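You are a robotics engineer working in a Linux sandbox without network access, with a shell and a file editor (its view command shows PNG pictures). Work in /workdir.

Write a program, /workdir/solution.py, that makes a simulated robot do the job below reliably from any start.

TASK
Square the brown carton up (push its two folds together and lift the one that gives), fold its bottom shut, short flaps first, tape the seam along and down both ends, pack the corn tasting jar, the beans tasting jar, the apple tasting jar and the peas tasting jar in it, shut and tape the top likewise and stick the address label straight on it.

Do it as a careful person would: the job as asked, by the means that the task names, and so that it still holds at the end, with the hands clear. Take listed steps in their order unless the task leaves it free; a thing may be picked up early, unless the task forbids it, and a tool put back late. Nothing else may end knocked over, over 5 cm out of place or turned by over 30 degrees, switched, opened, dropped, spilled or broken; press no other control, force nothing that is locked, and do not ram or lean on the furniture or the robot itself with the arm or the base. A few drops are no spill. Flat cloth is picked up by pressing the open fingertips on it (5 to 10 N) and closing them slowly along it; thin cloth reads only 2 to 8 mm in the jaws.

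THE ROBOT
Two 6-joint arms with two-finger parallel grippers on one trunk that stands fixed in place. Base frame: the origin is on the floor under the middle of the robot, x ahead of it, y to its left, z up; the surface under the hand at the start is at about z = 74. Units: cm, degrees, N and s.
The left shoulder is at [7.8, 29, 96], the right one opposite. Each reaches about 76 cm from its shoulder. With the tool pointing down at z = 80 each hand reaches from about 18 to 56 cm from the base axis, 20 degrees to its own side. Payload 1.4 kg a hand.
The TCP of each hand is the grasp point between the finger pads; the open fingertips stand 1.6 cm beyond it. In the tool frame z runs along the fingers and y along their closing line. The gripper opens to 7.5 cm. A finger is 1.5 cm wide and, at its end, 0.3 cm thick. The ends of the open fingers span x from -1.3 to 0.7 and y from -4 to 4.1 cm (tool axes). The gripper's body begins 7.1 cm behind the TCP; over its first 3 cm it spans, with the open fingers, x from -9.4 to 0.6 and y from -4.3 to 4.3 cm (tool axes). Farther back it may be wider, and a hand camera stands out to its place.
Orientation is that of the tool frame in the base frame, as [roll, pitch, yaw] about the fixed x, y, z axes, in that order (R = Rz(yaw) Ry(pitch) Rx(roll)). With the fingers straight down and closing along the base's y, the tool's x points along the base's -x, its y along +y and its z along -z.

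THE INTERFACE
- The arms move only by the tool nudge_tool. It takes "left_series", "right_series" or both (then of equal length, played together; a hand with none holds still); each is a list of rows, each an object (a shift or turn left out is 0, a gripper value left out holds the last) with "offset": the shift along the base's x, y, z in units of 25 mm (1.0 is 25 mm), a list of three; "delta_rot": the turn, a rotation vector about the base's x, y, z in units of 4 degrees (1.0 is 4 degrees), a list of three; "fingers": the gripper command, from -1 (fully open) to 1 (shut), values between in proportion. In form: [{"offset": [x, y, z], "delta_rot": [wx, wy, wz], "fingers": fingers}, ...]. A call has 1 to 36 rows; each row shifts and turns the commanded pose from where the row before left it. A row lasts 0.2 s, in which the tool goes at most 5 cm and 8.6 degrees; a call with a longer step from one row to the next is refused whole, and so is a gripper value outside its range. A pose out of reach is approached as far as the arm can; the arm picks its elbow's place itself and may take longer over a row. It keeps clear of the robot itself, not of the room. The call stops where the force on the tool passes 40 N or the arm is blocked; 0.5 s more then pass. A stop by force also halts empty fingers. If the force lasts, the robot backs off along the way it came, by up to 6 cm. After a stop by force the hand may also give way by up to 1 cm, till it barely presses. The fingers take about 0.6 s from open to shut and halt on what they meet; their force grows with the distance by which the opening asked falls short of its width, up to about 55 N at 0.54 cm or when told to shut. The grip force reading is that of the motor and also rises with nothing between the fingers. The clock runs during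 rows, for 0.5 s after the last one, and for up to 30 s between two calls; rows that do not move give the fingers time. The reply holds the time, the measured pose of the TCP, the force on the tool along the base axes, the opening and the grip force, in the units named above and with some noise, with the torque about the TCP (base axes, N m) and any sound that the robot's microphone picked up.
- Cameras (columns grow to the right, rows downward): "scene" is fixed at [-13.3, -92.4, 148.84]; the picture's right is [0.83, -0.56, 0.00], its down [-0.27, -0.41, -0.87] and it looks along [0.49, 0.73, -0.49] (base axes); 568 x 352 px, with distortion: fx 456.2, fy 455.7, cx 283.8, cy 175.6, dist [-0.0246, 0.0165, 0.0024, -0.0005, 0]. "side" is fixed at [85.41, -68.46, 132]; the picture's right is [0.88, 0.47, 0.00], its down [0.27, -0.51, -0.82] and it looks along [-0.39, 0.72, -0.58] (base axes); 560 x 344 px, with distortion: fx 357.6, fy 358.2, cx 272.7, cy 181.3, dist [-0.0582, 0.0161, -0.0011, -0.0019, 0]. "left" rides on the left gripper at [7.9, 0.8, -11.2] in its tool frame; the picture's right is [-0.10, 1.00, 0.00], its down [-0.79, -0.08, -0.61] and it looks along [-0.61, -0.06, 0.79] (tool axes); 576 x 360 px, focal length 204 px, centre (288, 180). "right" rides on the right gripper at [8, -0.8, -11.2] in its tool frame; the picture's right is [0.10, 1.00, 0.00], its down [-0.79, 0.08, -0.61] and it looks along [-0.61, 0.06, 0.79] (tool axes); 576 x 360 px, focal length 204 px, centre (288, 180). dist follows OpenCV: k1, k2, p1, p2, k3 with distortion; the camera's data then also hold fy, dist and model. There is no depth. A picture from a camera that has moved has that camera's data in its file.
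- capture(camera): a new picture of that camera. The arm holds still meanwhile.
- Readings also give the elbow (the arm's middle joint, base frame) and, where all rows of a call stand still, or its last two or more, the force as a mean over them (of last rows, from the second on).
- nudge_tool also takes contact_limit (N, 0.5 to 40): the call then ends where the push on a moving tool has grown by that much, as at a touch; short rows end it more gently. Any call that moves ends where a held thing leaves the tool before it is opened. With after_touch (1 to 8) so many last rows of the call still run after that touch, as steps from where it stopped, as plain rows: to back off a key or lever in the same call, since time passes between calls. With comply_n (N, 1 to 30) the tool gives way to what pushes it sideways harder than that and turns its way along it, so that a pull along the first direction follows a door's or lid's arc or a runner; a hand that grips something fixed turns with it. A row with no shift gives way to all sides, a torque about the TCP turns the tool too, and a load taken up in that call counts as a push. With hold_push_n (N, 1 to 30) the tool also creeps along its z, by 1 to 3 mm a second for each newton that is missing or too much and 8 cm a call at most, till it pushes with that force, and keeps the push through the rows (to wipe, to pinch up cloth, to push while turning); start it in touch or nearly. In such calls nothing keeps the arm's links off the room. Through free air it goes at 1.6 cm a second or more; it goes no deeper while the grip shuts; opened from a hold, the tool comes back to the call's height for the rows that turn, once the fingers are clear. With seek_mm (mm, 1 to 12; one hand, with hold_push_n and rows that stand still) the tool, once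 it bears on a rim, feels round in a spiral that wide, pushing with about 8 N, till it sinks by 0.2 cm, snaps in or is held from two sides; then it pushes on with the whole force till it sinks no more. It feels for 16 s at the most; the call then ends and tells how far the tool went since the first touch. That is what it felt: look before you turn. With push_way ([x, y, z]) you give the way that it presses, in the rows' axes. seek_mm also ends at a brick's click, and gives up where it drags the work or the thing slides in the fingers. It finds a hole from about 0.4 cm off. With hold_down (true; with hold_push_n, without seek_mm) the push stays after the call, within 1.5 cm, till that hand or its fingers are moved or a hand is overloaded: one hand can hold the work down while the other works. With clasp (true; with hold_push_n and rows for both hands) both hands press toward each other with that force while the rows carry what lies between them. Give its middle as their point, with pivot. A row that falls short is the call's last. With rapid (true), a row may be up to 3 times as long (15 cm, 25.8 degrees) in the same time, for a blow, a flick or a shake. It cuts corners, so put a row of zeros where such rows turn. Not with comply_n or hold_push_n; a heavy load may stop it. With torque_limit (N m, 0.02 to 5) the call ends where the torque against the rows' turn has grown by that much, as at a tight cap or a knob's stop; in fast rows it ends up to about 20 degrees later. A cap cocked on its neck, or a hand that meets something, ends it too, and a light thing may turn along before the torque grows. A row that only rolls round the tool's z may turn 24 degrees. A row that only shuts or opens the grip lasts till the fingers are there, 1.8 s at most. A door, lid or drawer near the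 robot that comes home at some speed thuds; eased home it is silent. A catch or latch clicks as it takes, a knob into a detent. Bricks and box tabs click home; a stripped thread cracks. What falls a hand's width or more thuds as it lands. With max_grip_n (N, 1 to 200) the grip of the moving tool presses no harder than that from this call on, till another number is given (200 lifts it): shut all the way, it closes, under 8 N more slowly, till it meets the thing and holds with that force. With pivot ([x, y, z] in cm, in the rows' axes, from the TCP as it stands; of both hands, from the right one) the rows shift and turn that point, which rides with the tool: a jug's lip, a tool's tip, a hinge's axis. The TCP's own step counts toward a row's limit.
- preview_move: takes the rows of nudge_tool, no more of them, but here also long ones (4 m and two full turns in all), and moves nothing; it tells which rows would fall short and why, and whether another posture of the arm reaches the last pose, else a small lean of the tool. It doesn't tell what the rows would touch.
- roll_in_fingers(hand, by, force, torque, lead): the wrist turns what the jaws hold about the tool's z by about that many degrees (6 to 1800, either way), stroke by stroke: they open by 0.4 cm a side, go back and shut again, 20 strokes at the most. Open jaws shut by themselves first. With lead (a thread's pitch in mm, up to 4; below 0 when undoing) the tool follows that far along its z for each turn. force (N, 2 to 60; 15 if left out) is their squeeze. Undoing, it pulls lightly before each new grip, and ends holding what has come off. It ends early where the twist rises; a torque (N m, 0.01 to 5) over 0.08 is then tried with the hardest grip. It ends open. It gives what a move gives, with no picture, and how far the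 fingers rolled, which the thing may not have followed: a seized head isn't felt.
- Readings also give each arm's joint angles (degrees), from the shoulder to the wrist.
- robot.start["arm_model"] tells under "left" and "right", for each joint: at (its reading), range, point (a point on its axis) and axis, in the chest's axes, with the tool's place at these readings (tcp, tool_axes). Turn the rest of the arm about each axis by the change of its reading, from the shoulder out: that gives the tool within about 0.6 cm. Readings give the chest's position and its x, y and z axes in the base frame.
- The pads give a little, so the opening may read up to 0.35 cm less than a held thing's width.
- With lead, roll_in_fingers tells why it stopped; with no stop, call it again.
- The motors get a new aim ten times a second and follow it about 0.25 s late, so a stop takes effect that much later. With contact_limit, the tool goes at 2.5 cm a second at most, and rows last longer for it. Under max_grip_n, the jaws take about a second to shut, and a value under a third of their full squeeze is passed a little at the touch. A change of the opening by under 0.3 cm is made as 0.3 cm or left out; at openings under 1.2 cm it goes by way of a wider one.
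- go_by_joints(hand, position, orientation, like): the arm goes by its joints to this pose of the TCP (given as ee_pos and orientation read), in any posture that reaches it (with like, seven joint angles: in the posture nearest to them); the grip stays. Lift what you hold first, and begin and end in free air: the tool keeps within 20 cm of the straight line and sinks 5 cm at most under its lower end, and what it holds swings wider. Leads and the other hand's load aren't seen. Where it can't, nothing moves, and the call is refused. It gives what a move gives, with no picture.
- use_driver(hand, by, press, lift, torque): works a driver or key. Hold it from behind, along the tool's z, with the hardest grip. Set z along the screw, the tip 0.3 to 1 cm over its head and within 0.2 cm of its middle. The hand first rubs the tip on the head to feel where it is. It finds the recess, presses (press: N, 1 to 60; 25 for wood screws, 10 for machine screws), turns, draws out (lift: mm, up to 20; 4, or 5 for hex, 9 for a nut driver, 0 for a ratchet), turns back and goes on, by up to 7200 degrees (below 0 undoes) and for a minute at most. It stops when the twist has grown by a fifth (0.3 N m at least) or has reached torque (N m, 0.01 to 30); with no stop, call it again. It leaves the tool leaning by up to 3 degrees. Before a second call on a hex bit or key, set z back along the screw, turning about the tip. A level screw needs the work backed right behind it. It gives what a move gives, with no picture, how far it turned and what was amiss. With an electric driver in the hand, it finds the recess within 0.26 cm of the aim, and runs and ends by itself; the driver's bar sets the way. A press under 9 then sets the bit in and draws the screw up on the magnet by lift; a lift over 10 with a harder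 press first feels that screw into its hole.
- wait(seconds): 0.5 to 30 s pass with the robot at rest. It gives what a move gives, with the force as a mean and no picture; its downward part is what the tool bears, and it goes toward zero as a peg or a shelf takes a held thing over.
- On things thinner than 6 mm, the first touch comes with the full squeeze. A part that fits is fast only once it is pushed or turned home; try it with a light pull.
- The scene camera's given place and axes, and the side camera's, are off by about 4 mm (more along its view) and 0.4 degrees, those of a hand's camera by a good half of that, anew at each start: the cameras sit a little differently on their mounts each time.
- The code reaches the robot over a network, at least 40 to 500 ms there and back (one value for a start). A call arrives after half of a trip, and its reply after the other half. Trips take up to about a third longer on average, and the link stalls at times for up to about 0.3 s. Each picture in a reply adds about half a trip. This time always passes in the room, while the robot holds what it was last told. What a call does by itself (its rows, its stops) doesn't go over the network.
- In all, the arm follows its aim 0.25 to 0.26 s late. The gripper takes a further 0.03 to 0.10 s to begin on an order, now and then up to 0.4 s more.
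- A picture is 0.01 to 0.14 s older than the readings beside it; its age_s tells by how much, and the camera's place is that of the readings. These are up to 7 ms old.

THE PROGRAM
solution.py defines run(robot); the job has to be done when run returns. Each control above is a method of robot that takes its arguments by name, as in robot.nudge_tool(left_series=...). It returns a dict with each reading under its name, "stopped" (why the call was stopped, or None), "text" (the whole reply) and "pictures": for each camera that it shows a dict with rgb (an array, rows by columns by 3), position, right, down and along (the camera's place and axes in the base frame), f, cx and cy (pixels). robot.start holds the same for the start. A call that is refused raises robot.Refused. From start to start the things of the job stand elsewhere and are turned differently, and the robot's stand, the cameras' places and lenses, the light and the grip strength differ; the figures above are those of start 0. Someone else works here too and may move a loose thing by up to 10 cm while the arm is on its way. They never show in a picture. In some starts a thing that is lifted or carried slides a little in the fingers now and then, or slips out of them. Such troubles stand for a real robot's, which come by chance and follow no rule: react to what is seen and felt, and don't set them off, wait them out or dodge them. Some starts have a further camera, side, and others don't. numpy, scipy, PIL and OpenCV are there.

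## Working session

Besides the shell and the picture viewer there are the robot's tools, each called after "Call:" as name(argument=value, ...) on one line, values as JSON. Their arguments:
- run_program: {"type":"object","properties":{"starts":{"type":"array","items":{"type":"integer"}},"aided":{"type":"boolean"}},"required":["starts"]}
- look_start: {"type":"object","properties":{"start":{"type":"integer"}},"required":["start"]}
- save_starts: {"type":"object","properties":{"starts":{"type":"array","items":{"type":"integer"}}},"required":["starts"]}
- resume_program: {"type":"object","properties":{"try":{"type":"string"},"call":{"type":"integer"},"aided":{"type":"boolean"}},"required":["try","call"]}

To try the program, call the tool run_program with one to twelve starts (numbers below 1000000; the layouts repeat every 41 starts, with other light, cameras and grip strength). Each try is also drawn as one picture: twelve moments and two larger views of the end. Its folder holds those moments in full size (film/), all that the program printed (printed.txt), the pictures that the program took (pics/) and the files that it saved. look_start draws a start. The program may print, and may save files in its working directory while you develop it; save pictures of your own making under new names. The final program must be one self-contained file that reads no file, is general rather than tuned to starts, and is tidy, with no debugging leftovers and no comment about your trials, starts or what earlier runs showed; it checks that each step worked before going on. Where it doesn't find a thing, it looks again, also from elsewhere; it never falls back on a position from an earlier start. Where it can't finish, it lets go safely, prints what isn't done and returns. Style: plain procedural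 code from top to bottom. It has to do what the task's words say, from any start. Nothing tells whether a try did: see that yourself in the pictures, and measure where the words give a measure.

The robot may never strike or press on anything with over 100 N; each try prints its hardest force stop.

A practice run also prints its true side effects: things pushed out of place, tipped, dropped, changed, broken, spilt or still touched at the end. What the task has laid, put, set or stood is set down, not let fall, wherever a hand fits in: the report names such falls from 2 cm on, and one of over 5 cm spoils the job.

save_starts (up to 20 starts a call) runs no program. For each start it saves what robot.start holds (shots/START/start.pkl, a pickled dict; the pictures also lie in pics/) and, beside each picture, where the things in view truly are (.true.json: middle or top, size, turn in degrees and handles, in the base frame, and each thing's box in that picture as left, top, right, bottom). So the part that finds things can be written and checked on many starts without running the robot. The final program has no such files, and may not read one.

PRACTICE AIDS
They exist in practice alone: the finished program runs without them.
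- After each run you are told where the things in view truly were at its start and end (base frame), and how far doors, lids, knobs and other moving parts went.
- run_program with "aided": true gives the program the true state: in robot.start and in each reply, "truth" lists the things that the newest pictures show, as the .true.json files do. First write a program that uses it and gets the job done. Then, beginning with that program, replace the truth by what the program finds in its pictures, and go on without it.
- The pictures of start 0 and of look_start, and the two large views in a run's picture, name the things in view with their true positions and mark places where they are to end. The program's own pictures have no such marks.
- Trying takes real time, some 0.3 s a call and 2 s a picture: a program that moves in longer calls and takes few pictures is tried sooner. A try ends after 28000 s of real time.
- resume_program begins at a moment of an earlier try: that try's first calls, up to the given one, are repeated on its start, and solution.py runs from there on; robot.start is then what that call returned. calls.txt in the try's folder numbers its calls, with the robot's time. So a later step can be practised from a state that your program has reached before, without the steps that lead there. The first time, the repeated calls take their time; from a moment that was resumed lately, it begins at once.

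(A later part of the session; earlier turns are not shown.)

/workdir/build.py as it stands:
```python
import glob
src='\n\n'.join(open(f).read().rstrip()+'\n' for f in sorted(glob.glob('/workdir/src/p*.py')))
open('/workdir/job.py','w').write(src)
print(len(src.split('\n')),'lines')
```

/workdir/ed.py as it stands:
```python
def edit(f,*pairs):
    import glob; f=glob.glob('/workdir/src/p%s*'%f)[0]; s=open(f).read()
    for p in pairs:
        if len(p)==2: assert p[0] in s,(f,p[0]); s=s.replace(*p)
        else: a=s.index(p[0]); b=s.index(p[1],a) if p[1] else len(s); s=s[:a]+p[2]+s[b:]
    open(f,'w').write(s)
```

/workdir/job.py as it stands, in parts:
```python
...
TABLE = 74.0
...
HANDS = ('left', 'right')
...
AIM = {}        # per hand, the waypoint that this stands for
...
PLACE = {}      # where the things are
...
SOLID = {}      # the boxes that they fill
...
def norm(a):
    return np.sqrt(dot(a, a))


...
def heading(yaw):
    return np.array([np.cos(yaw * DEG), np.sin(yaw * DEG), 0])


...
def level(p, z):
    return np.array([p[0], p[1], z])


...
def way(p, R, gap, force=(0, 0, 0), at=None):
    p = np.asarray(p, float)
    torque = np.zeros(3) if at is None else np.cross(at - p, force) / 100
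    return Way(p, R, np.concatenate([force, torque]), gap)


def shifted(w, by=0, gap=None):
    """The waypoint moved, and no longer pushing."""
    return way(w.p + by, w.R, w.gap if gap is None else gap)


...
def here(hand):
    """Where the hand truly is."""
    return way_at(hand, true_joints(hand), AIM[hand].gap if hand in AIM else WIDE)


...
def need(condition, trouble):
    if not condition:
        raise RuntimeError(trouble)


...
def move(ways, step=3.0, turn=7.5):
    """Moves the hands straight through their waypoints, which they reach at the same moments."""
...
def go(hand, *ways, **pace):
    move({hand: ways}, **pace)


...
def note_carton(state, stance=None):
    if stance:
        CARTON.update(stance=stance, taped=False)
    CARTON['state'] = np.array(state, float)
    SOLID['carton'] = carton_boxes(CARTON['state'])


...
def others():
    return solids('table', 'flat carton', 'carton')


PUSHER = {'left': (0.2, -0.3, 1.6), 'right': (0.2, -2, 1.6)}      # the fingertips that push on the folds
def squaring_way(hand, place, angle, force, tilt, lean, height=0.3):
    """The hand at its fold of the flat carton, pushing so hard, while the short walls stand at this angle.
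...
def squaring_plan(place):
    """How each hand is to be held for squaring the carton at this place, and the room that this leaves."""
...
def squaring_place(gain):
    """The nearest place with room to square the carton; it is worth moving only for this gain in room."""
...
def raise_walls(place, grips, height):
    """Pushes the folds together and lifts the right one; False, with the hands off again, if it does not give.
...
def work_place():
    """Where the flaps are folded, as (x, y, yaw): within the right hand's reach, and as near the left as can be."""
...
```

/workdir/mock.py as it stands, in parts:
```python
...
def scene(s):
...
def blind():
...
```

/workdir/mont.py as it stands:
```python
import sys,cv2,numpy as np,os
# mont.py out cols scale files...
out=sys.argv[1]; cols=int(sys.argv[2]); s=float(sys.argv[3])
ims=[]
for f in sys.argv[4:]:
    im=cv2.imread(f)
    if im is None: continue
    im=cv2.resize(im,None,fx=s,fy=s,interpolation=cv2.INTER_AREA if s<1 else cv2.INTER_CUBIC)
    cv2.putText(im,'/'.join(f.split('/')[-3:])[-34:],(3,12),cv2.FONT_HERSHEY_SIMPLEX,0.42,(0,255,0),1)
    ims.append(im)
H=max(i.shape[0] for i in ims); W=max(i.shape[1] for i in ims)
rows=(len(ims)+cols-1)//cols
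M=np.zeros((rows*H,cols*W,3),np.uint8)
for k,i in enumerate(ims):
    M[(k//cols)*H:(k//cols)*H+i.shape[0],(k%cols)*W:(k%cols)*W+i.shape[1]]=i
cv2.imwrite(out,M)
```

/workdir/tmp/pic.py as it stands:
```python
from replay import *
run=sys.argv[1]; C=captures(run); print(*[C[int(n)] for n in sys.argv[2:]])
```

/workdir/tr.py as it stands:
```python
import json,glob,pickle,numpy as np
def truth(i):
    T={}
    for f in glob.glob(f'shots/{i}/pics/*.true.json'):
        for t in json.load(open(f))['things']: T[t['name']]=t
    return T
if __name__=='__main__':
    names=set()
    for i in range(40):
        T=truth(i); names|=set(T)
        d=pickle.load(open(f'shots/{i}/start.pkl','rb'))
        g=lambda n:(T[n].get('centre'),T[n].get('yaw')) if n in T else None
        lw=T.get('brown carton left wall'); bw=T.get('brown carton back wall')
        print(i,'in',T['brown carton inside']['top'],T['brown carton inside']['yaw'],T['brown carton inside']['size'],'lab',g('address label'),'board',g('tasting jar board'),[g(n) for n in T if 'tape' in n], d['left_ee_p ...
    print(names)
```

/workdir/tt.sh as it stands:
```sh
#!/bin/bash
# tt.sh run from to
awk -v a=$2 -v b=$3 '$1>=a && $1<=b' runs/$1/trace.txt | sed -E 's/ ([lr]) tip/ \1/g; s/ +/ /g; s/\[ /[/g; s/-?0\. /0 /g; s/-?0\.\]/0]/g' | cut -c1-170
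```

```bash
cd /workdir && ./tt.sh 135_start127 75 75; ./tt.sh 135_start127 92 92; ./tt.sh 135_start127 109 109; ./py - <<'E'
from ed import edit
edit(5,("def raise_walls(place, grips, height):","def overbend",'''def raise_walls(place, grips, height):
    """Pushes the folds together and lifts the right one; tells whether it gave, stuck or slipped off the finger.

    It only gives to a push along the line between its creases, so both fingertips first feel for the table.
    """
    def both(angles, forces):
        move({hand: [squaring_way(hand, place, *push, *grips[hand], wanted[hand]) for push in zip(angles, forces)]
              for hand in HANDS}, step=0.7, turn=2.5)
        return norm(fingertip('right') - fingertip('left'))

    def fingertip(hand):
        return here(hand).p + here(hand).R @ PUSHER[hand] - TABLE * Z

    def hands_off(outcome):
        both([2], [1])
        move({hand: [shifted(AIM[hand], 1.5 * Z), shifted(w, 6 * Z)] for hand, w in beside.items()}, step=1.5)
        return outcome

    ex = heading(place[2])
    beside = {hand: shifted(squaring_way(hand, place, 2, 0, *grips[hand], 0), off * ex)
              for hand, off in (('left', -0.6), ('right', 0.8))}
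    move({hand: [shifted(w, 1.3 * Z)] for hand, w in beside.items()}, step=1.5)
    move({hand: [way(w.p, w.R, w.gap, -4 * Z)] for hand, w in beside.items()}, step=0.3)
    move({hand: [way(*here(hand)[:2], w.gap, -3 * Z)] for hand, w in beside.items()}, step=0.3)
    wanted = {'left': fingertip('left')[2] - 0.25, 'right': fingertip('right')[2] + height}
    place = level(fingertip('left') + 16.25 * ex, place[2])
    go('right', shifted(beside['right'], wanted['right'] * Z), step=0.3)
    wanted['right'] += 0.7 * (wanted['right'] - fingertip('right')[2])
    go('right', *[shifted(beside['right'], wanted['right'] * Z - on * ex) for on in (0, 1.6)], step=0.4)
    span = both([2, 2], [8, 9])
    if abs(span - 32.5) > 1.6 or abs(both([9, 9], [22, 22]) - span) > 1.6:
        return hands_off('slipped')
    given = span - both([16, 28, 40], [22, 14, 8])
    if abs(given - 1.9) > 1.3:
        return hands_off('stuck')
    both(range(43, 96, 4), [6] * 14)
    note_carton(np.r_[place - 2.8 * ex, 91, np.zeros(4)], 'lying')
    PLACE['flat carton'] = place
    del SOLID['flat carton']
    return 'gave'


'''),
("""    heights = [0.6, 0.45, 0.75, 0.6, 0.3, 0.9]
    for gain in [0.5] + [1.2] * 11:
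""","""    height, changes = 0.55, [0.2, 0.15, 0.2, 0.1, 0.25, 0.15, 0.2, 0.1]
    for gain in [0.5] + [1.2] * 15:
"""),
("""            if raise_walls(PLACE['flat carton'], grips, heights.pop(0)):
""","""            outcome = raise_walls(PLACE['flat carton'], grips, height)
            if outcome == 'gave':
"""),
("""            need(heights, 'the carton does not open')
""","""            need(changes, 'the carton does not open')
            height = np.clip(height + changes.pop(0) * (1 if outcome == 'stuck' else -1), 0.1, 1)
"""),
("product((-24, -12, 0, 12, 24), leans), others(),","product((-10, 0, 12, 24), leans), others(),"))
E
python3 build.py; cat > tmp/t22.py <<'E'
from mock import *
blind()
for s in map(int,sys.argv[1:]):
    scene(s); PLACE['work']=work_place(); p=squaring_place(0.5); g,r=squaring_plan(p); print(s,p.round().astype(int),g['left'],g['right'][0],'%.1f;'%r,end=' ',flush=True)
E
./py tmp/t22.py $(seq 0 19) > tmp/o1 & ./py tmp/t22.py $(seq 20 39) > tmp/o2; wait; cat tmp/o1 tmp/o2 | tr -s ' '
```

```text
75 raise_walls l[45.6 6.7 74.3] d[0.5 0 0.3] F[-2 10 11] T[0.1 0.1 0 ] w0.0 r[47.6 -23.4 82.5] d[0.1 -2.4 -1.1] F[0 -12 1] T[-0.3 -0.1 -0.1] w4.1
92 raise_walls l[45.7 7. 74.3] d[0.4 -0.1 0.2] F[-3 8 6] T[0 -0.1 0.2] w0.0 r[47.6 -23.1 82.4] d[0.3 -2.5 -1.2] F[0 -14 2] T[-0.3 -0.1 -0.1] w4.1
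109 raise_walls l[45.6 7.8 74.1] d[-0.1 0.3 0 ] F[-14 11 19] T[0.9 -1.7 1. ] w0.0 r[47.4 -20.6 83.1] d[0 -0.6 -0.8] F[0 -7 2] T[-0.2 -0.1 0 ] w4.1
2322 lines
0 [ 54 -19 -87] (12, 27) 24 1.3; 1 [ 42 -28 -85] (12, 27) 12 1.2; 2 [ 46 -12 -93] (24, 27) 0 2.3; 3 [ 40 -22 -95] (0, 27) 0 1.3; 4 [ 46 -10 -85] (12, 33) 0 1.5; 5 [ 46 -24 -95] (12, 27) 12 1.0; 6 [ 36 -14 -125] (12, 27) -10 1.6; 7 [ 42 -16 -75] (24, 27) 0 1.5; 8 [ 46 -16 -65] (0, 33) 24 1.7; 9 [ 36 -15 -117] (24, 27) 0 1.5; 10 [ 40 -18 -125] (24, 27) 0 1.7; 11 [ 40 -16 -65] (0, 27) 12 1.3; 12 [ 46 -20 -100] (12, 33) 0 1.9; 13 [ 36 -6 -85] (24, 33) 0 1.3; 14 [ 42 -22 -105] (12, 33) 24 1.0; 15 [ 44 -14 -65] (24, 27) 12 1.3; 16 [ 34 -16 -115] (12, 33) -10 1.5; 17 [ 42 -28 -85] (0, 33) 12 1.2; 18 [ 36 -24 -101] (0, 33) 0 2.0; 19 [ 36 -28 -95] (24, 33) 24 0.8; 20 [ 46 -24 -75] (24, 27) 24 1.9; 21 [ 38 -32 -95] (24, 27) 24 0.5; 22 [ 34 -16 -115] (0, 27) -10 1.1; 23 [ 47 -23 -77] (0, 33) 12 1.5; 24 [ 44 -20 -65] (24, 27) 24 1.3; 25 [ 44 -16 -55] (24, 27) 24 1.5; 26 [ 46 -14 -117] (24, 33) 0 1.4; 27 [ 42 -20 -105] (24, 27) 12 1.4; 28 [ 40 -22 -95] (24, 27) 12 1.7; 29 [ 34 -18 -95] (-10, 27) 0 1.3; 30 [ 40 -14 -65] (12, 27) 12 1.3; 31 [ 46 -12 -95] (12, 27) 0 1.3; 32 [ 40 -16 -95] (12, 27) 12 1.5; 33 [ 42 -10 -115] (12, 27) 0 1.1; 34 [ 36 -26 -85] (24, 27) 0 0.5; 35 [ 46 -22 -75] (0, 33) 12 1.3; 36 [ 42 -8 -45] (0, 27) 24 1.2; 37 [ 36 -26 -85] (24, 27) 12 0.7; 38 [ 44 -22 -95] (0, 27) 12 1.6; 39 [ 40 -10 -45] (-10, 27) 24 1.2; 
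```

```bash
cd /workdir && sed -n '/== turned/,$p' runs/135_start125/log.txt; ./tt.sh 135_start125 318 392 | sed 's/T\[[^]]*\]//g' | cut -c1-90
```

```text
== turned n325 t582
see 0.50 n349 t623 est 44.7 -16.9 y4 s89 2 -1 -4 0 | true d0.2 -0.1 0.0 r0 0 0 s89 0 1 -2 0
see 0.47 n358 t638 est 44.7 -16.7 y4 s90 2 2 0 -2 | true d0.2 -0.3 0.0 r0 0 0 s89 0 1 -2 0
== corn n359 t641
FAILED beans n392 RuntimeError('the jar is lost from sight') pack_jar:2143 relay_jar:2107 take_jar:2062 approach:1012 <lambda>:2062 look_again:1004
== failed n393 t681
end n397 t681 est 44.7 -16.7 y4 s90 2 2 0 -2 | true d0.2 -0.3 0.0 r0 0 0 s89 ? ? -2 0
318 lift_carton r[35.8 -16.8 85.9] d[-0.3 0.2 1. ] F[-1 -6 24]  w0.3
319 set_jaws r[35.3 -17. 85.4] d[-0.7 0 0.5] F[-5 -1 15]  w4.0
320 release_flap r[32.8 -17.2 90.1] d[-0.3 0 -0.2] F[2 0 0]  w4.0
321 travel r[44.3 -19.4 91.6] d[-0.2 0 0 ] F[-2 0 0]  w7.5
326 travel r[32. -39.5 95.5] d[-0.2 0 -0.2] F[2 0 0]  w7.5
327 travel l[45.5 28.6 85.7] d[-0.1 -0.1 0 ] F[-2 0 0]  w7.5
328 settle jar 1 [45.6 29.1 0 ] 0.60
329 travel l[45.5 28.7 85.7] d[-0.1 -0.2 0 ] F[-2 0 0]  w7.5
330 take_jar l[45.3 28.6 78.4] d[-0.2 -0.2 0.2] F[0 0 0]  w7.5
331 set_jaws l[45.3 28.7 78.3] d[-0.1 -0.2 0.1] F[1 0 3]  w5.0
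332 take_jar l[45.4 28.8 85.6] d[-0.2 -0.1 -0.1] F[0 -1 -3]  w5.0
333 travel l[32.9 1.8 85.1] d[-0.1 -0.2 0.2] F[1 -2 -2]  w5.0
334 set_jar_down l[32.6 2. 79. ] d[-0.2 -0.2 0.1] F[-1 -1 -2]  w5.0
335 set_jar_down l[32.6 2. 77.8] d[-0.2 -0.2 0.4] F[1 0 10]  w5.0
336 set_jaws l[32.6 2.1 77.5] d[-0.2 -0.1 0.1] F[0 0 0]  w7.5
337 relay_jar l[32.7 1.9 84.9] d[-0.2 -0.1 0 ] F[1 -1 0]  w7.5
338 travel l[33. 27.8 96.2] d[0.1 0 0.3] F[2 0 0]  w7.5
339 travel r[33. 1.9 85. ] d[0 0 0.1] F[0 0 1]  w7.5
340 settle jar 1 [33.1 1.6 76. ] 0.60
341 travel r[32.9 1.5 84.8] d[-0.1 0 -0.1] F[1 2 0]  w7.5
342 take_jar r[32.7 1.5 77.5] d[-0.2 0 0.1] F[0 0 0]  w7.5
343 set_jaws r[32.7 1.5 77.4] d[-0.2 0.1 0 ] F[0 -2 0]  w5.1
344 take_jar r[33. 1.6 84.7] d[0 0 -0.2] F[0 1 -2]  w5.1
345 travel r[40.9 -17.4 95.7] d[-0.2 0 0 ] F[0 -1 -1]  w5.1
350 travel r[40.9 -17.3 95.7] d[-0.3 -0.1 0 ] F[0 0 -2]  w5.1
351 pack_jar r[47.9 -13.2 85.4] d[-0.3 -0.1 0 ] F[-2 0 -2]  w5.1
352 set_jar_down r[48. -13.2 79.7] d[-0.2 -0.1 0.1] F[-1 0 -1]  w5.1
353 set_jar_down r[48. -13.2 78. ] d[-0.2 -0.1 -0.1] F[-2 0 2]  w5.1
354 set_jaws r[48. -13.2 78. ] d[-0.2 -0.1 -0.1] F[1 0 0]  w6.1
355 pack_jar r[41. -17.4 95.4] d[-0.2 -0.1 -0.3] F[1 1 0]  w6.1
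360 travel r[32.2 -39.4 95.7] d[0.1 0 -0.1] F[1 0 1]  w6.1
361 travel l[46.7 20.4 85.9] d[-0.3 -0.1 0.2] F[-3 1 0]  w7.5
362 settle jar 1 [46.9 21.2 0 ] 0.55
363 travel l[46.4 21.1 85.7] d[-0.3 -0.2 0 ] F[1 0 -1]  w7.5
364 take_jar l[45.9 21.3 80.4] d[-0.6 0 2.2] F[1 -5 29]  w7.5
365 set_jaws l[46.5 20.8 78.4] d[-0.1 -0.5 0.2] F[0 -1 1]  w0.0
366 set_jaws l[46.5 20.8 78.3] d[-0.1 -0.5 0.1] F[-2 -1 0]  w7.5
367 take_jar l[46.6 20.9 85.7] d[-0.2 -0.3 0 ] F[3 -1 -1]  w7.5
368 travel l[46.5 20.9 85.7] d[-0.2 -0.4 0 ] F[1 -1 1]  w7.5
369 settle jar 1 [46.1 20.9 0 ] 0.19
369 settle jar 1 [55.4 32.9 0 ] 0.27
369 settle jar 1 [45.8 21.6 0 ] 0.21
369 settle jar 1 [51.7 29.2 0 ] 0.22
370 travel l[35. 23.5 93.5] d[-0.2 -0.3 -0.1] F[2 0 0]  w7.5
373 settle jar 3 [46.9 21.2 0 ] 0.23
373 settle jar 3 [53.6 31.5 0 ] 0.22
373 settle jar 3 [48.6 10.6 0 ] 0.19
373 settle jar 3 [54.2 26.9 0 ] 0.19
374 travel l[35.7 16.3 93.5] d[-0.2 -0.3 -0.1] F[-2 1 -1]  w7.5
375 settle jar 4 [46.2 22. 0 ] 0.26
375 settle jar 4 [53.7 31.8 0 ] 0.19
375 settle jar 4 [43.4 25.3 0 ] 0.32
375 settle jar 4 [54.6 25.2 0 ] 0.21
376 travel l[43.4 25.2 85.5] d[0 0 -0.2] F[-3 0 0]  w7.5
377 settle jar 1 [43.6 26. 0 ] 0.35
377 settle jar 1 [44.5 20.9 0 ] 0.19
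377 settle jar 1 [50.3 28.7 0 ] 0.19
377 settle jar 1 [43.7 26.1 0 ] 0.37
378 travel l[43.5 25.9 85.5] d[-0.1 -0.1 -0.2] F[-1 1 -1]  w7.5
379 take_jar l[43.2 25.8 78.3] d[-0.2 -0.3 0.1] F[0 0 1]  w7.5
380 set_jaws l[43.2 26. 78.3] d[-0.2 -0.1 0.1] F[0 0 0]  w0.0
381 set_jaws l[43.2 25.9 78.2] d[-0.2 -0.2 0 ] F[-1 0 -1]  w7.5
382 take_jar l[43.5 25.9 85.8] d[-0.1 -0.2 0 ] F[3 0 0]  w7.5
383 travel l[43.4 25.9 85.7] d[-0.1 -0.2 0 ] F[1 -1 -1]  w7.5
384 settle jar 1 [45.1 26.2 0 ] 0.24
384 settle jar 1 [45.3 21.1 0 ] 0.19
384 settle jar 1 [50.5 29.3 0 ] 0.22
384 settle jar 1 [54.2 13.2 0 ] 0.17
385 travel l[34.7 26.8 95.8] d[-0.2 -0.2 -0.1] F[2 0 0]  w7.5
388 settle jar 3 [44. 26.5 0 ] 0.22
388 settle jar 3 [53.8 31.3 0 ] 0.22
388 settle jar 3 [33.5 19.2 0 ] 0.20
388 settle jar 3 [32. 29.1 0 ] 0.27
389 travel l[35.7 21.7 96. ] d[-0.2 -0.1 0.1] F[-2 2 -1]  w7.5
390 settle jar 4 [44. 26. 0] 0.25
390 settle jar 4 [53.7 31.8 0 ] 0.24
390 settle jar 4 [32.2 26.6 0 ] 0.26
390 settle jar 4 [54.4 26.6 0 ] 0.21
391 travel l[36.7 31.7 95.9] d[-0.4 -0.2 -0.1] F[2 -1 0]  w7.5
392 settle jar 5 [44.4 26.7 0 ] 0.22
392 settle jar 5 [50.1 30.8 0 ] 0.19
392 settle jar 5 [55.2 15. 0 ] 0.21
392 settle jar 5 [32.1 29.1 0 ] 0.21
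```

```bash
cd /workdir && ./py mont.py tmp/a.png 2 1.1 $(./py tmp/pic.py 135_start125 362 369 371 386); cat src/p3_fit.py replay.py
```

```text
# ---------------------------------------------------------------- shapes and their edges in the pictures

def pieces(corners, counts):
    """A line through the corners, cut into so many pieces a side."""
    corners = np.asarray(corners, float)
    sides = zip(corners, corners[1:], np.broadcast_to(counts, len(corners) - 1))
    points = np.concatenate([np.linspace(a, b, n, endpoint=False) for a, b, n in sides] + [corners[-1:]])
    return np.stack([points[:-1], points[1:]], 1)


def joined(shapes):
    """A shape is a pair: pieces of its edges, and the rectangles (corner, side, side) that may hide them."""
    return tuple(np.concatenate(part) for part in zip(*shapes))


def placed(shape, origin, axes):
    return shape[0] @ axes.T + origin, shape[1] @ axes.T + np.outer(X, origin)


def ring(middle, radius, count=12):
    return pieces([middle + radius * heading(a) for a in np.linspace(0, 360, count + 1)], 1), np.zeros((0, 3, 3))


def block(middle, half):
    middle, sides = np.asarray(middle, float), np.diag(half)
    square = np.array([(1, 1, 0), (-1, 1, 0), (-1, -1, 0), (1, -1, 0), (1, 1, 0)])
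    counts = [max(2, int(0.8 * half[k % 2])) for k in range(4)]
    edges = [pieces(middle + (square + s * Z) * half, counts) for s in ((1, -1) if half[2] > 0.1 else (1,))]
    if half[2] > 1.5:
        edges += [pieces(middle + np.array([c - Z, c + Z]) * half, 3) for c in square[:4]]
    faces = [[middle + s * sides[k] - sides[k - 1] - sides[k - 2], 2 * sides[k - 1], 2 * sides[k - 2]]
             for k in range(3) for s in (1, -1)]
    return np.concatenate(edges), np.array(faces)


def unblocked(eye, points, faces):
    corner, a, b = faces.swapaxes(0, 1)
    normal, ray = unit(np.cross(a, b)), points - eye
    t = dot(corner - eye, normal) / (ray @ normal.T + 1e-9)
    hit = eye + t[..., None] * ray[:, None] - corner
    inside = np.maximum(np.abs(dot(hit, a) / dot(a, a) - 0.5), np.abs(dot(hit, b) / dot(b, b) - 0.5)) < 0.5
    return ~((t > 0) & (t < 1) & inside & (np.abs(dot(points[:, None] - corner, normal)) > 0.1)).any(1)


def profiles(view, shape, span):
    """For the edge pieces in sight: their numbers, their normals, and the picture's edge strength along these."""
    edges, faces = shape
    middles = edges.mean(1)
    pixels, ahead = project(view, middles), depth(view, middles)
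    run = np.diff(project(view, edges), axis=1)[:, 0]
    inside = (pixels > 0).all(1) & (pixels < view['clear'].shape[::-1]).all(1)
    seen = np.flatnonzero(inside & (ahead > 3) & (norm(run) > 2) & unblocked(view['at'], middles, faces))
    along, length = unit(run[seen]), np.minimum(norm(run[seen]), 14)[:, None]
    normal = along[:, ::-1] * [-1, 1]
    if not len(seen):
        return seen, normal, np.zeros((0, 2 * span + 1))
    line = pixels[seen, None] + np.arange(-span - 4, span + 5)[:, None] * normal[:, None]
    strip = line[:, :, None] + np.linspace(-0.45, 0.45, 7)[:, None] * (length * along)[:, None, None]
    tone = sample(view['tone'], strip).mean(2)
    free = ~maximum_filter1d(sample(view['clear'], line) < ahead[seen, None], 9, axis=1)[:, 4:-4]
    step = norm(tone[:, 2:] - tone[:, :-2])
    step = np.maximum(step[:, 3:-3] - 0.8 * np.minimum(step[:, :-6], step[:, 6:]) - 0.012, 0) * free
    peak = maximum_filter1d(step, 5, axis=1)
    strength = step ** 2 / (peak + 1e-6) / (peak + 0.06) * np.sqrt(length / 14)
    keep = free.mean(1) > 0.3
    return seen[keep], normal[keep], strength[keep]


def best_shift(strength, slopes, start, scale):
    """The change of the parameters, in their spreads, that lays the most pieces on edges, and the share that do."""
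    rows = np.arange(len(strength), dtype=np.float32)
    blurred = {w: gaussian_filter1d(maximum_filter1d(strength, w), 0.35 * w + 0.2).astype(np.float32)
               for w in (1, 3, 5, 9)}

    def worth(width, shifts):
        columns = (shifts @ slopes.T + strength.shape[1] // 2).astype(np.float32)
        hits = cv2.remap(blurred[width], columns, np.tile(rows, (len(shifts), 1)), cv2.INTER_LINEAR)
        return hits.sum(1) - 0.5 * dot(start + shifts, start + shifts)

    found = []
    for widest in (9, 5, 3):
        mean, spread = np.zeros(len(start)), np.eye(len(start)) * scale ** 2
        for turn in range(16):
            shifts = RNG.multivariate_normal(mean, spread, 1500 if turn < 3 else 400)
            pixels = np.sqrt(dot(slopes @ spread, slopes).mean())
            width = 1 if pixels < 1.5 or turn > 12 else min(widest, 3 if pixels < 4 else 5 if pixels < 9 else 9)
            best = shifts[np.argsort(-worth(width, shifts))[:40]]
            mean, spread = best.mean(0), 0.75 * np.cov(best.T) + 0.2 * spread
        found.append(mean)
    shift = found[np.argmax(worth(1, np.array(found)))]
    return shift, worth(3, shift[None])[0] / (len(strength) + 4)


def fit(views, model, guess, spread, scales=(1, 0.4, 0.12)):
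    """The parameters near the guess that lay the model's edges on those in the pictures, and how well (0 to 1)."""
    x, steps = np.array(guess, float), np.diag(spread)[np.nonzero(spread)]
    gone = np.zeros(len(steps))
    for scale in scales:
        shape = model(x)
        middles = shape[0].mean(1)
        varied = np.array([model(x + 0.05 * step)[0].mean(1) for step in steps])
        strength, slopes = [], []
        for view in views:
            seen, normal, profile = profiles(view, shape, int(10 + 50 * scale))
            strength.append(profile)
            slopes.append(dot(project(view, varied[:, seen]) - project(view, middles[seen]), normal).T / 0.05)
        if sum(map(len, strength)) < 8:
            return x, 0
        shift, score = best_shift(np.concatenate(strength), np.concatenate(slopes), gone, scale)
        x, gone = x + shift @ steps, gone + shift
    return x, score


# ---------------------------------------------------------------- calibration

ARM_SPREAD = [0.5, 0.5, 0.5, 2.5, 2, 2] + [0.25] * 3 + [0.2] * 3 + [0.6, 0.4, 0.4] + [0.4, 0.6]
FAULT_SPREAD = np.array(2 * ARM_SPREAD + [0.4] * 12)


def match_features(views):
    """Spots seen in two pictures: the pictures' numbers and the rays to the spot in each camera's axes."""
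    sift = cv2.SIFT_create(900, contrastThreshold=0.015)
    rays, marks, pairs, paired = [], [], [], []
    for view in views:
        mask = cv2.erode((view['clear'] > 900).astype(np.uint8), np.ones((9, 9)))
        spots, mark = sift.detectAndCompute(cv2.cvtColor(view['rgb'], cv2.COLOR_RGB2GRAY), mask)
        need(len(spots) > 2, 'the %s camera shows nothing' % view['camera'])
        flat = (np.array([[s.pt] for s in spots]) - 0.25 - view['centre']) / view['focus']
        rays.append(unit(np.c_[cv2.undistortPoints(flat, np.eye(3), view['dist'])[:, 0], np.ones(len(spots))]))
        marks.append(np.sqrt(mark / mark.sum(1, keepdims=True)))
    for a, b in combinations(range(len(views)), 2):
        unlike = 1 - marks[a] @ marks[b].T
        partner, two = unlike.argmin(1), np.partition(unlike, 1, axis=1)
        sure = (two[:, 0] < 0.55 * two[:, 1]) & (unlike.argmin(0)[partner] == np.arange(len(partner)))
        pairs += [(a, b)] * sure.sum()
        paired.append(np.stack([rays[a][sure], rays[b][partner[sure]]], 1))
    return np.array(pairs), np.concatenate(paired)


def sight_lines(views, matches):
    pairs, rays = matches
    at, axes = np.array([v['at'] for v in views]), np.array([v['axes'] for v in views])
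    return at[pairs.T], np.einsum('knij,nkj->kni', axes[pairs.T], rays)


def mismatch(views, matches):
    """By how many degrees the two sight lines to each spot miss each other."""
    at, (a, b) = sight_lines(views, matches)
    base = at[1] - at[0]
    slack = np.hypot(norm(np.cross(a, np.cross(b, base))), norm(np.cross(b, np.cross(base, a))))
    return dot(base, np.cross(a, b)) / (slack + 1e-9) / DEG


def adjust(views, misfit, tolerances, x=(), spread=()):
    """Sets the faults of arms and cameras, and the parameters x, so that the misfit (degrees) is least."""
    def errors(values):
        FAULT.update(zip(FAULT, np.split(values[:46], [17, 34, 40])))
        aim_views(views)
        return misfit(values[46:])

    values = np.concatenate([*FAULT.values(), x])
    prior, spread = np.r_[np.zeros(46), x], np.r_[FAULT_SPREAD, spread]
    for turn, tolerance in enumerate(tolerances):
        error = errors(values)
        if turn % 4 == 0:
            slopes = np.array([errors(values + 0.01 * step) - error for step in np.eye(len(values))]) / 0.01
        weighted = slopes / (2 * tolerance * (1 + (error / tolerance / 1.5) ** 2)) ** 2
        values = values - np.linalg.solve(weighted @ slopes.T + np.diag(spread ** -2.0),
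                                          weighted @ error + (values - prior) / spread ** 2)
    errors(values)
    return values[46:]
from mock import *
import glob,json
def captures(run):
    n=[int(l.split()[0]) for l in open('/workdir/runs/%s/calls.txt'%run) if 'capture' in l]; f=sorted(glob.glob('/workdir/runs/%s/pics/*.png'%run),key=lambda f:int(f.split('/')[-1].split('_')[0]))
    return dict(zip(n[::-1],f[::-1]))
def picture(f):
    d=json.load(open(f[:-4]+'.json')); d['rgb']=cv2.imread(f)[...,::-1].copy(); return f[:-4].split('_')[-1],d
def true_things(run,n): 
    f=captures(run)[n][:-4]+'.true.json'; return {t['name']:t for t in json.load(open(f))['things']}
LOOK=job.look
def views_of(run,a,b,gap=7.5):
    C=captures(run); M=LINK['robot']; P=[picture(C[n]) for n in sorted(C) if a<=n<=b]; out=[]; S={}
    if os.path.exists('/workdir/runs/%s/looks.pkl'%run):
        f=open('/workdir/runs/%s/looks.pkl'%run,'rb')
        while f.peek(1): x=pickle.load(f); S[x[0]]=x[1:]
    def pose(c,d):
        s=M.start; p0=s['pictures'][c]; R0=Rotation.from_euler('xyz',s[c+'_orientation'],degrees=True).as_matrix(); A=lambda d:Rotation.from_matrix(np.c_[d['right'],d['down'],d['along']]).as_matrix()
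        R=A(d)@A(p0).T@R0; p=np.array(d['position'])-R@R0.T@(np.array(p0['position'])-s[c+'_ee_pos']); M.P[c]=(p,Rotation.from_matrix(R)); M.w[c]=gap; LINK['now']=M.reply(); SENT[c]=(p,R)
    for c,d in P:
        if c in HANDS and len(P)<8: pose(c,d)
    for n,(c,d) in zip([n for n in sorted(C) if a<=n<=b],P):
        if n in S:
            LINK['now']=S[n][0]
            for k in STATE: getattr(job,k).clear(); getattr(job,k).update(S[n][1][k])
        elif c in HANDS: pose(c,d)
        M.capture=lambda camera:{'pictures':{c:d}}; out.append(LOOK(c))
    return out
def overlay(v,*shapes,scale=1):
    im=cv2.resize(v['rgb'][...,::-1],None,fx=scale,fy=scale)
    for sh,col in zip(shapes,((0,0,255),(0,255,0))):
        for e in sh[0][profiles(v,sh,3)[0]]: a,b=((project(v,e)+.5)*scale*16-8).astype(int); cv2.line(im,tuple(a),tuple(b),col,1,16,4)
    return im
```

View /workdir/tmp/a.png

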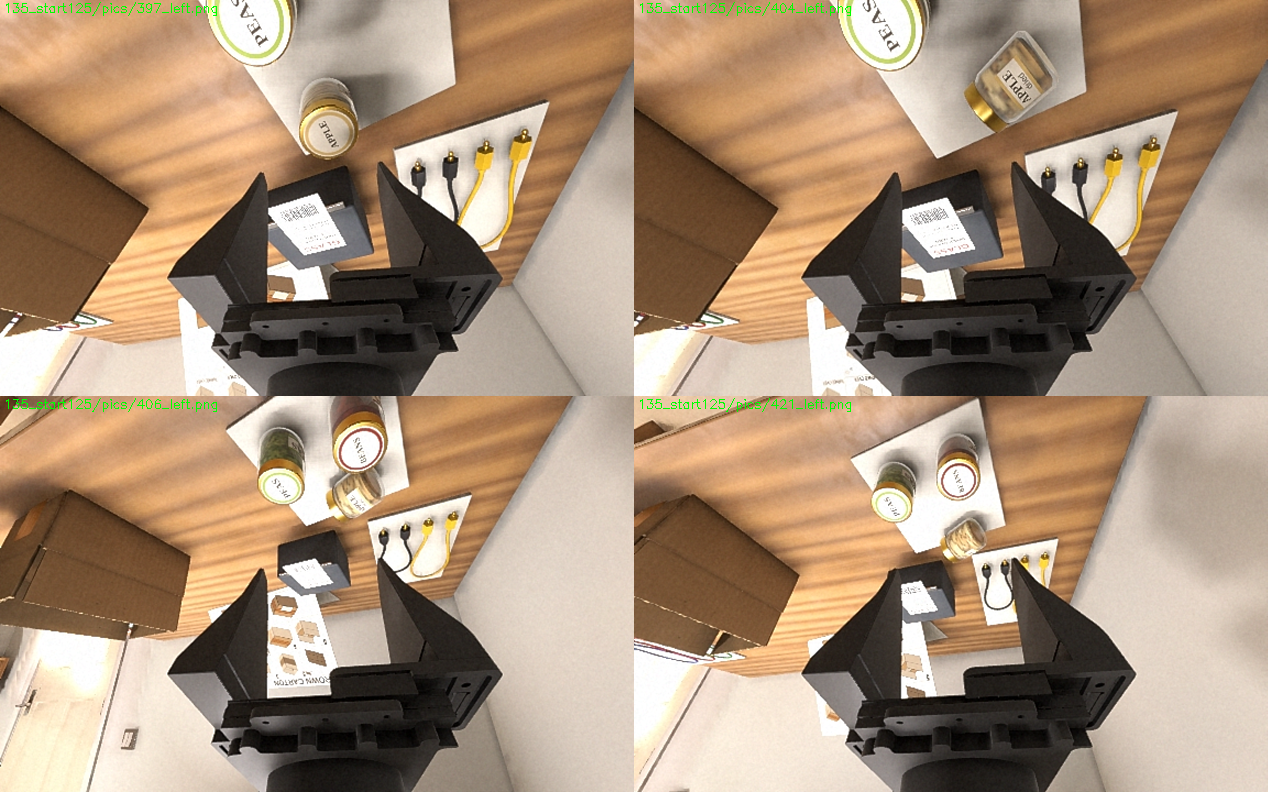

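```bash
cd /workdir && ls && wc -l src/*.py && cat src/p9_pack.py
```

```text
__pycache__
build.py
crop.py
dev.py
dry.py
ed.py
flip.py
geo.py
jac.py
job.py
k1.py
k2.py
kin.py
lg.py
lib.py
mock.py
mont.py
pack.py
pics
plan.py
py
replay.py
runs
see.py
shots
shut.py
solution.py
src
start0
tape.py
tmp
tr.py
tt.sh
up.py
vis.py
   464 src/p1_arm.py
    84 src/p2_see.py
   171 src/p3_fit.py
   385 src/p4_find.py
   339 src/p5_square.py
   205 src/p6_fold.py
    90 src/p7_carry.py
   284 src/p8_tape.py
   131 src/p9_pack.py
   111 src/pa_label.py
    38 src/pb_run.py
  2302 total
# ---------------------------------------------------------------- packing

SLOTS = ((3.8, 3.2), (-3.8, 3.2), (3.8, -3.2), (-3.8, -3.2))
JAR_GRIP = 79.8
JAR_TURNS = np.arange(-90, 91, 15)


def jar_ways(hand, place, turn, lean):
    """The hand above and at a jar that stands at this place."""
    ahead = bearing(place - SHOULDER[hand])
    R = tool(ahead + turn, lean)
    at = way(footing(place) + JAR_GRIP * Z + 0.3 * level(R[:, 0], 0), R, WIDE)
    return [way(at.p + 7.5 * Z, spin(heading(ahead + 90), -7) @ R, WIDE), shifted(at, 2.5 * Z), at]


def jar_rooms(hand, jar, places, lean):
    """For each place and each turn of the hand, the room that it has at the jar."""
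    plans = [jar_ways(hand, place, turn, lean) for place in places for turn in JAR_TURNS]
    rooms = room(hand, plans, solids('table', jar), other=[way_at(OTHER[hand], PARK[OTHER[hand]], WIDE)])
    return np.minimum(rooms, 2).reshape(len(places), -1) - np.abs(JAR_TURNS) / 300 - lean / 80


def jar_grip(hand, jar, place, lean):
    return jar_ways(hand, place, JAR_TURNS[jar_rooms(hand, jar, [place], lean).argmax()], lean)


def take_jar(hand, jar, lean):
    for _ in range(3):
        *above, at = approach(hand, lambda: jar_grip(hand, jar, PLACE[jar], lean), lambda _: look_again(jar, hand))
        go(hand, above[1], at, step=1.2)
        if 4.3 < set_jaws(hand, 0, 5, max_grip_n=200) < 5.7:
            foot = footing(PLACE[jar])
            hold(hand, at, 1.5, foot + 77.9 * Z, [foot + 77.2 * Z], 2.7)
            del SOLID[jar]
            go(hand, *[shifted(w, gap=0) for w in above[::-1]], step=1.5)
            return
        set_jaws(hand, WIDE)
        go(hand, *above[::-1])
    need(False, 'the %s jar is not gripped' % jar)


def over_foot(hand, foot, R):
    """The waypoint, turned so, at which the held jar stands on this footing."""
    return way(foot + 77.9 * Z - R @ HELD[hand]['middle'], R, 0)


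def set_jar_down(hand, down, gap):
    go(hand, shifted(down, 1.5 * Z), step=1.2)
    go(hand, down, way(down.p, down.R, 0, -3.5 * Z), step=0.3)
    del HELD[hand]
    AIM[hand] = down
    set_jaws(hand, gap)


def relay_plan(jar):
    """The room that there is, where the left hand passes the jar on (None: it need not), and how it leans."""
    direct = jar_rooms('right', jar, [PLACE[jar]], 0).max()
    if direct > 0.7:
        return direct, None, 0
    spots = np.array(list(product(range(21, 48, 2), range(-18, 18, 2), [TABLE + 2])))
    off_board = distance(spots, [box(level(PLACE['board'], TABLE), (9, 8.5, 20), spin(Z, PLACE['board'][2]))])
    spots = spots[(on_table(spots) > 4) & (np.abs(off_board) > 3.2) & (distance(spots, solids('table', 'board', jar)) > 4)]
    spots = spots[(norm(spots - SHOULDER['right']) < 53) & (norm(spots - SHOULDER['left']) < 58)]
    spots = [PLACE[jar], *spots[::1 + len(spots) // 40]]
    right, plans = jar_rooms('right', jar, spots, 0).max(1), [(direct, None, 0)]
    for lean in (0, 12, 24, 36):
        left = jar_rooms('left', jar, spots, lean).max(1)
        plans += [(min(left[0], left[k], right[k]), spots[k], lean) for k in range(1, len(spots))]
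    return max(plans, key=lambda plan: plan[0])


def relay_jar(jar, spot, lean):
    park('right')
    take_jar('left', jar, lean)
    *above, at = jar_grip('left', jar, spot, lean)
    travel('left', shifted(above[0], gap=0), step=3)
    set_jar_down('left', over_foot('left', footing(spot), at.R), WIDE)
    note(jar, spot)
    go('left', *above[::-1], step=1.5)
    park('left')


def slot_ways(slot):
    """The right hand's way in over the flaps and down with the jar, its camera over the nearer long flap."""
    def plan(ahead, lean):
        entry = level(origin + ahead * axes[:, 0], 97.3)
        return [way(entry, spin(across, -lean) @ R, 0), way(entry - 6 * Z, spin(across, -lean / 3) @ R, 0),
                shifted(down, 7.3 * Z), down]

    origin, axes = carton_frame()
    R, across = tool(CARTON['state'][2] - 90 * np.sign(slot[1])), heading(bearing(origin - SHOULDER['right']) + 90)
    down = over_foot('right', level(origin + axes @ level(slot, 0), -0.1), R)
    return plan(*choose('right', plan, product((-3.5, -2), (0, 6, 12, 18)), others(), lambda ahead, lean: lean / 30)[0])


def next_jar():
    """The next jar, or first one that stands in its way; with where and how the left hand passes it on."""
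    plans = []
    for jar in JARS:
        if jar in PLACE and not (plans and plans[-1][0] > 0.6):
            plans.append(relay_plan(jar) + (jar,))
    return max(plans, key=lambda plan: plan[0])[1:]


def pack_jar(slot):
    for _ in range(4):
        (spot, lean, jar), above = next_jar(), []
        try:
            if spot is not None:
                relay_jar(jar, spot, lean)
            take_jar('right', jar, 0)
            *above, down = approach('right', lambda: slot_ways(slot), see_from_here)
            go('right', *above, step=1.2, turn=4)
            set_jar_down('right', down, 6.1)
            del PLACE[jar]
        except Slip:
            note(jar, dropped())
        way_out = [shifted(w, gap=AIM['right'].gap) for w in above[::-1] if w.p[2] > AIM['right'].p[2]]
        go('right', AIM['right'], *way_out, step=1.5, turn=4)
        if jar not in PLACE:
            break
        park('left')
        glance('right', level(PLACE[jar], TABLE + 4))
        look_again(jar, 'right')
    else:
        need(False, 'the %s jar keeps slipping' % jar)
    views = [look('right')] + fixed_views()
    see_carton('right', 0.7, 6, views)
    origin, axes = carton_frame()
    _, score = fit(views[:1], lambda x: placed(KINDS['jar'].shape, level(origin + axes @ level(x, 0), 0), axes), slot, [0.6, 0.6])
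    need(score > 0.2, 'the %s jar is not seen standing in the carton' % jar)
```

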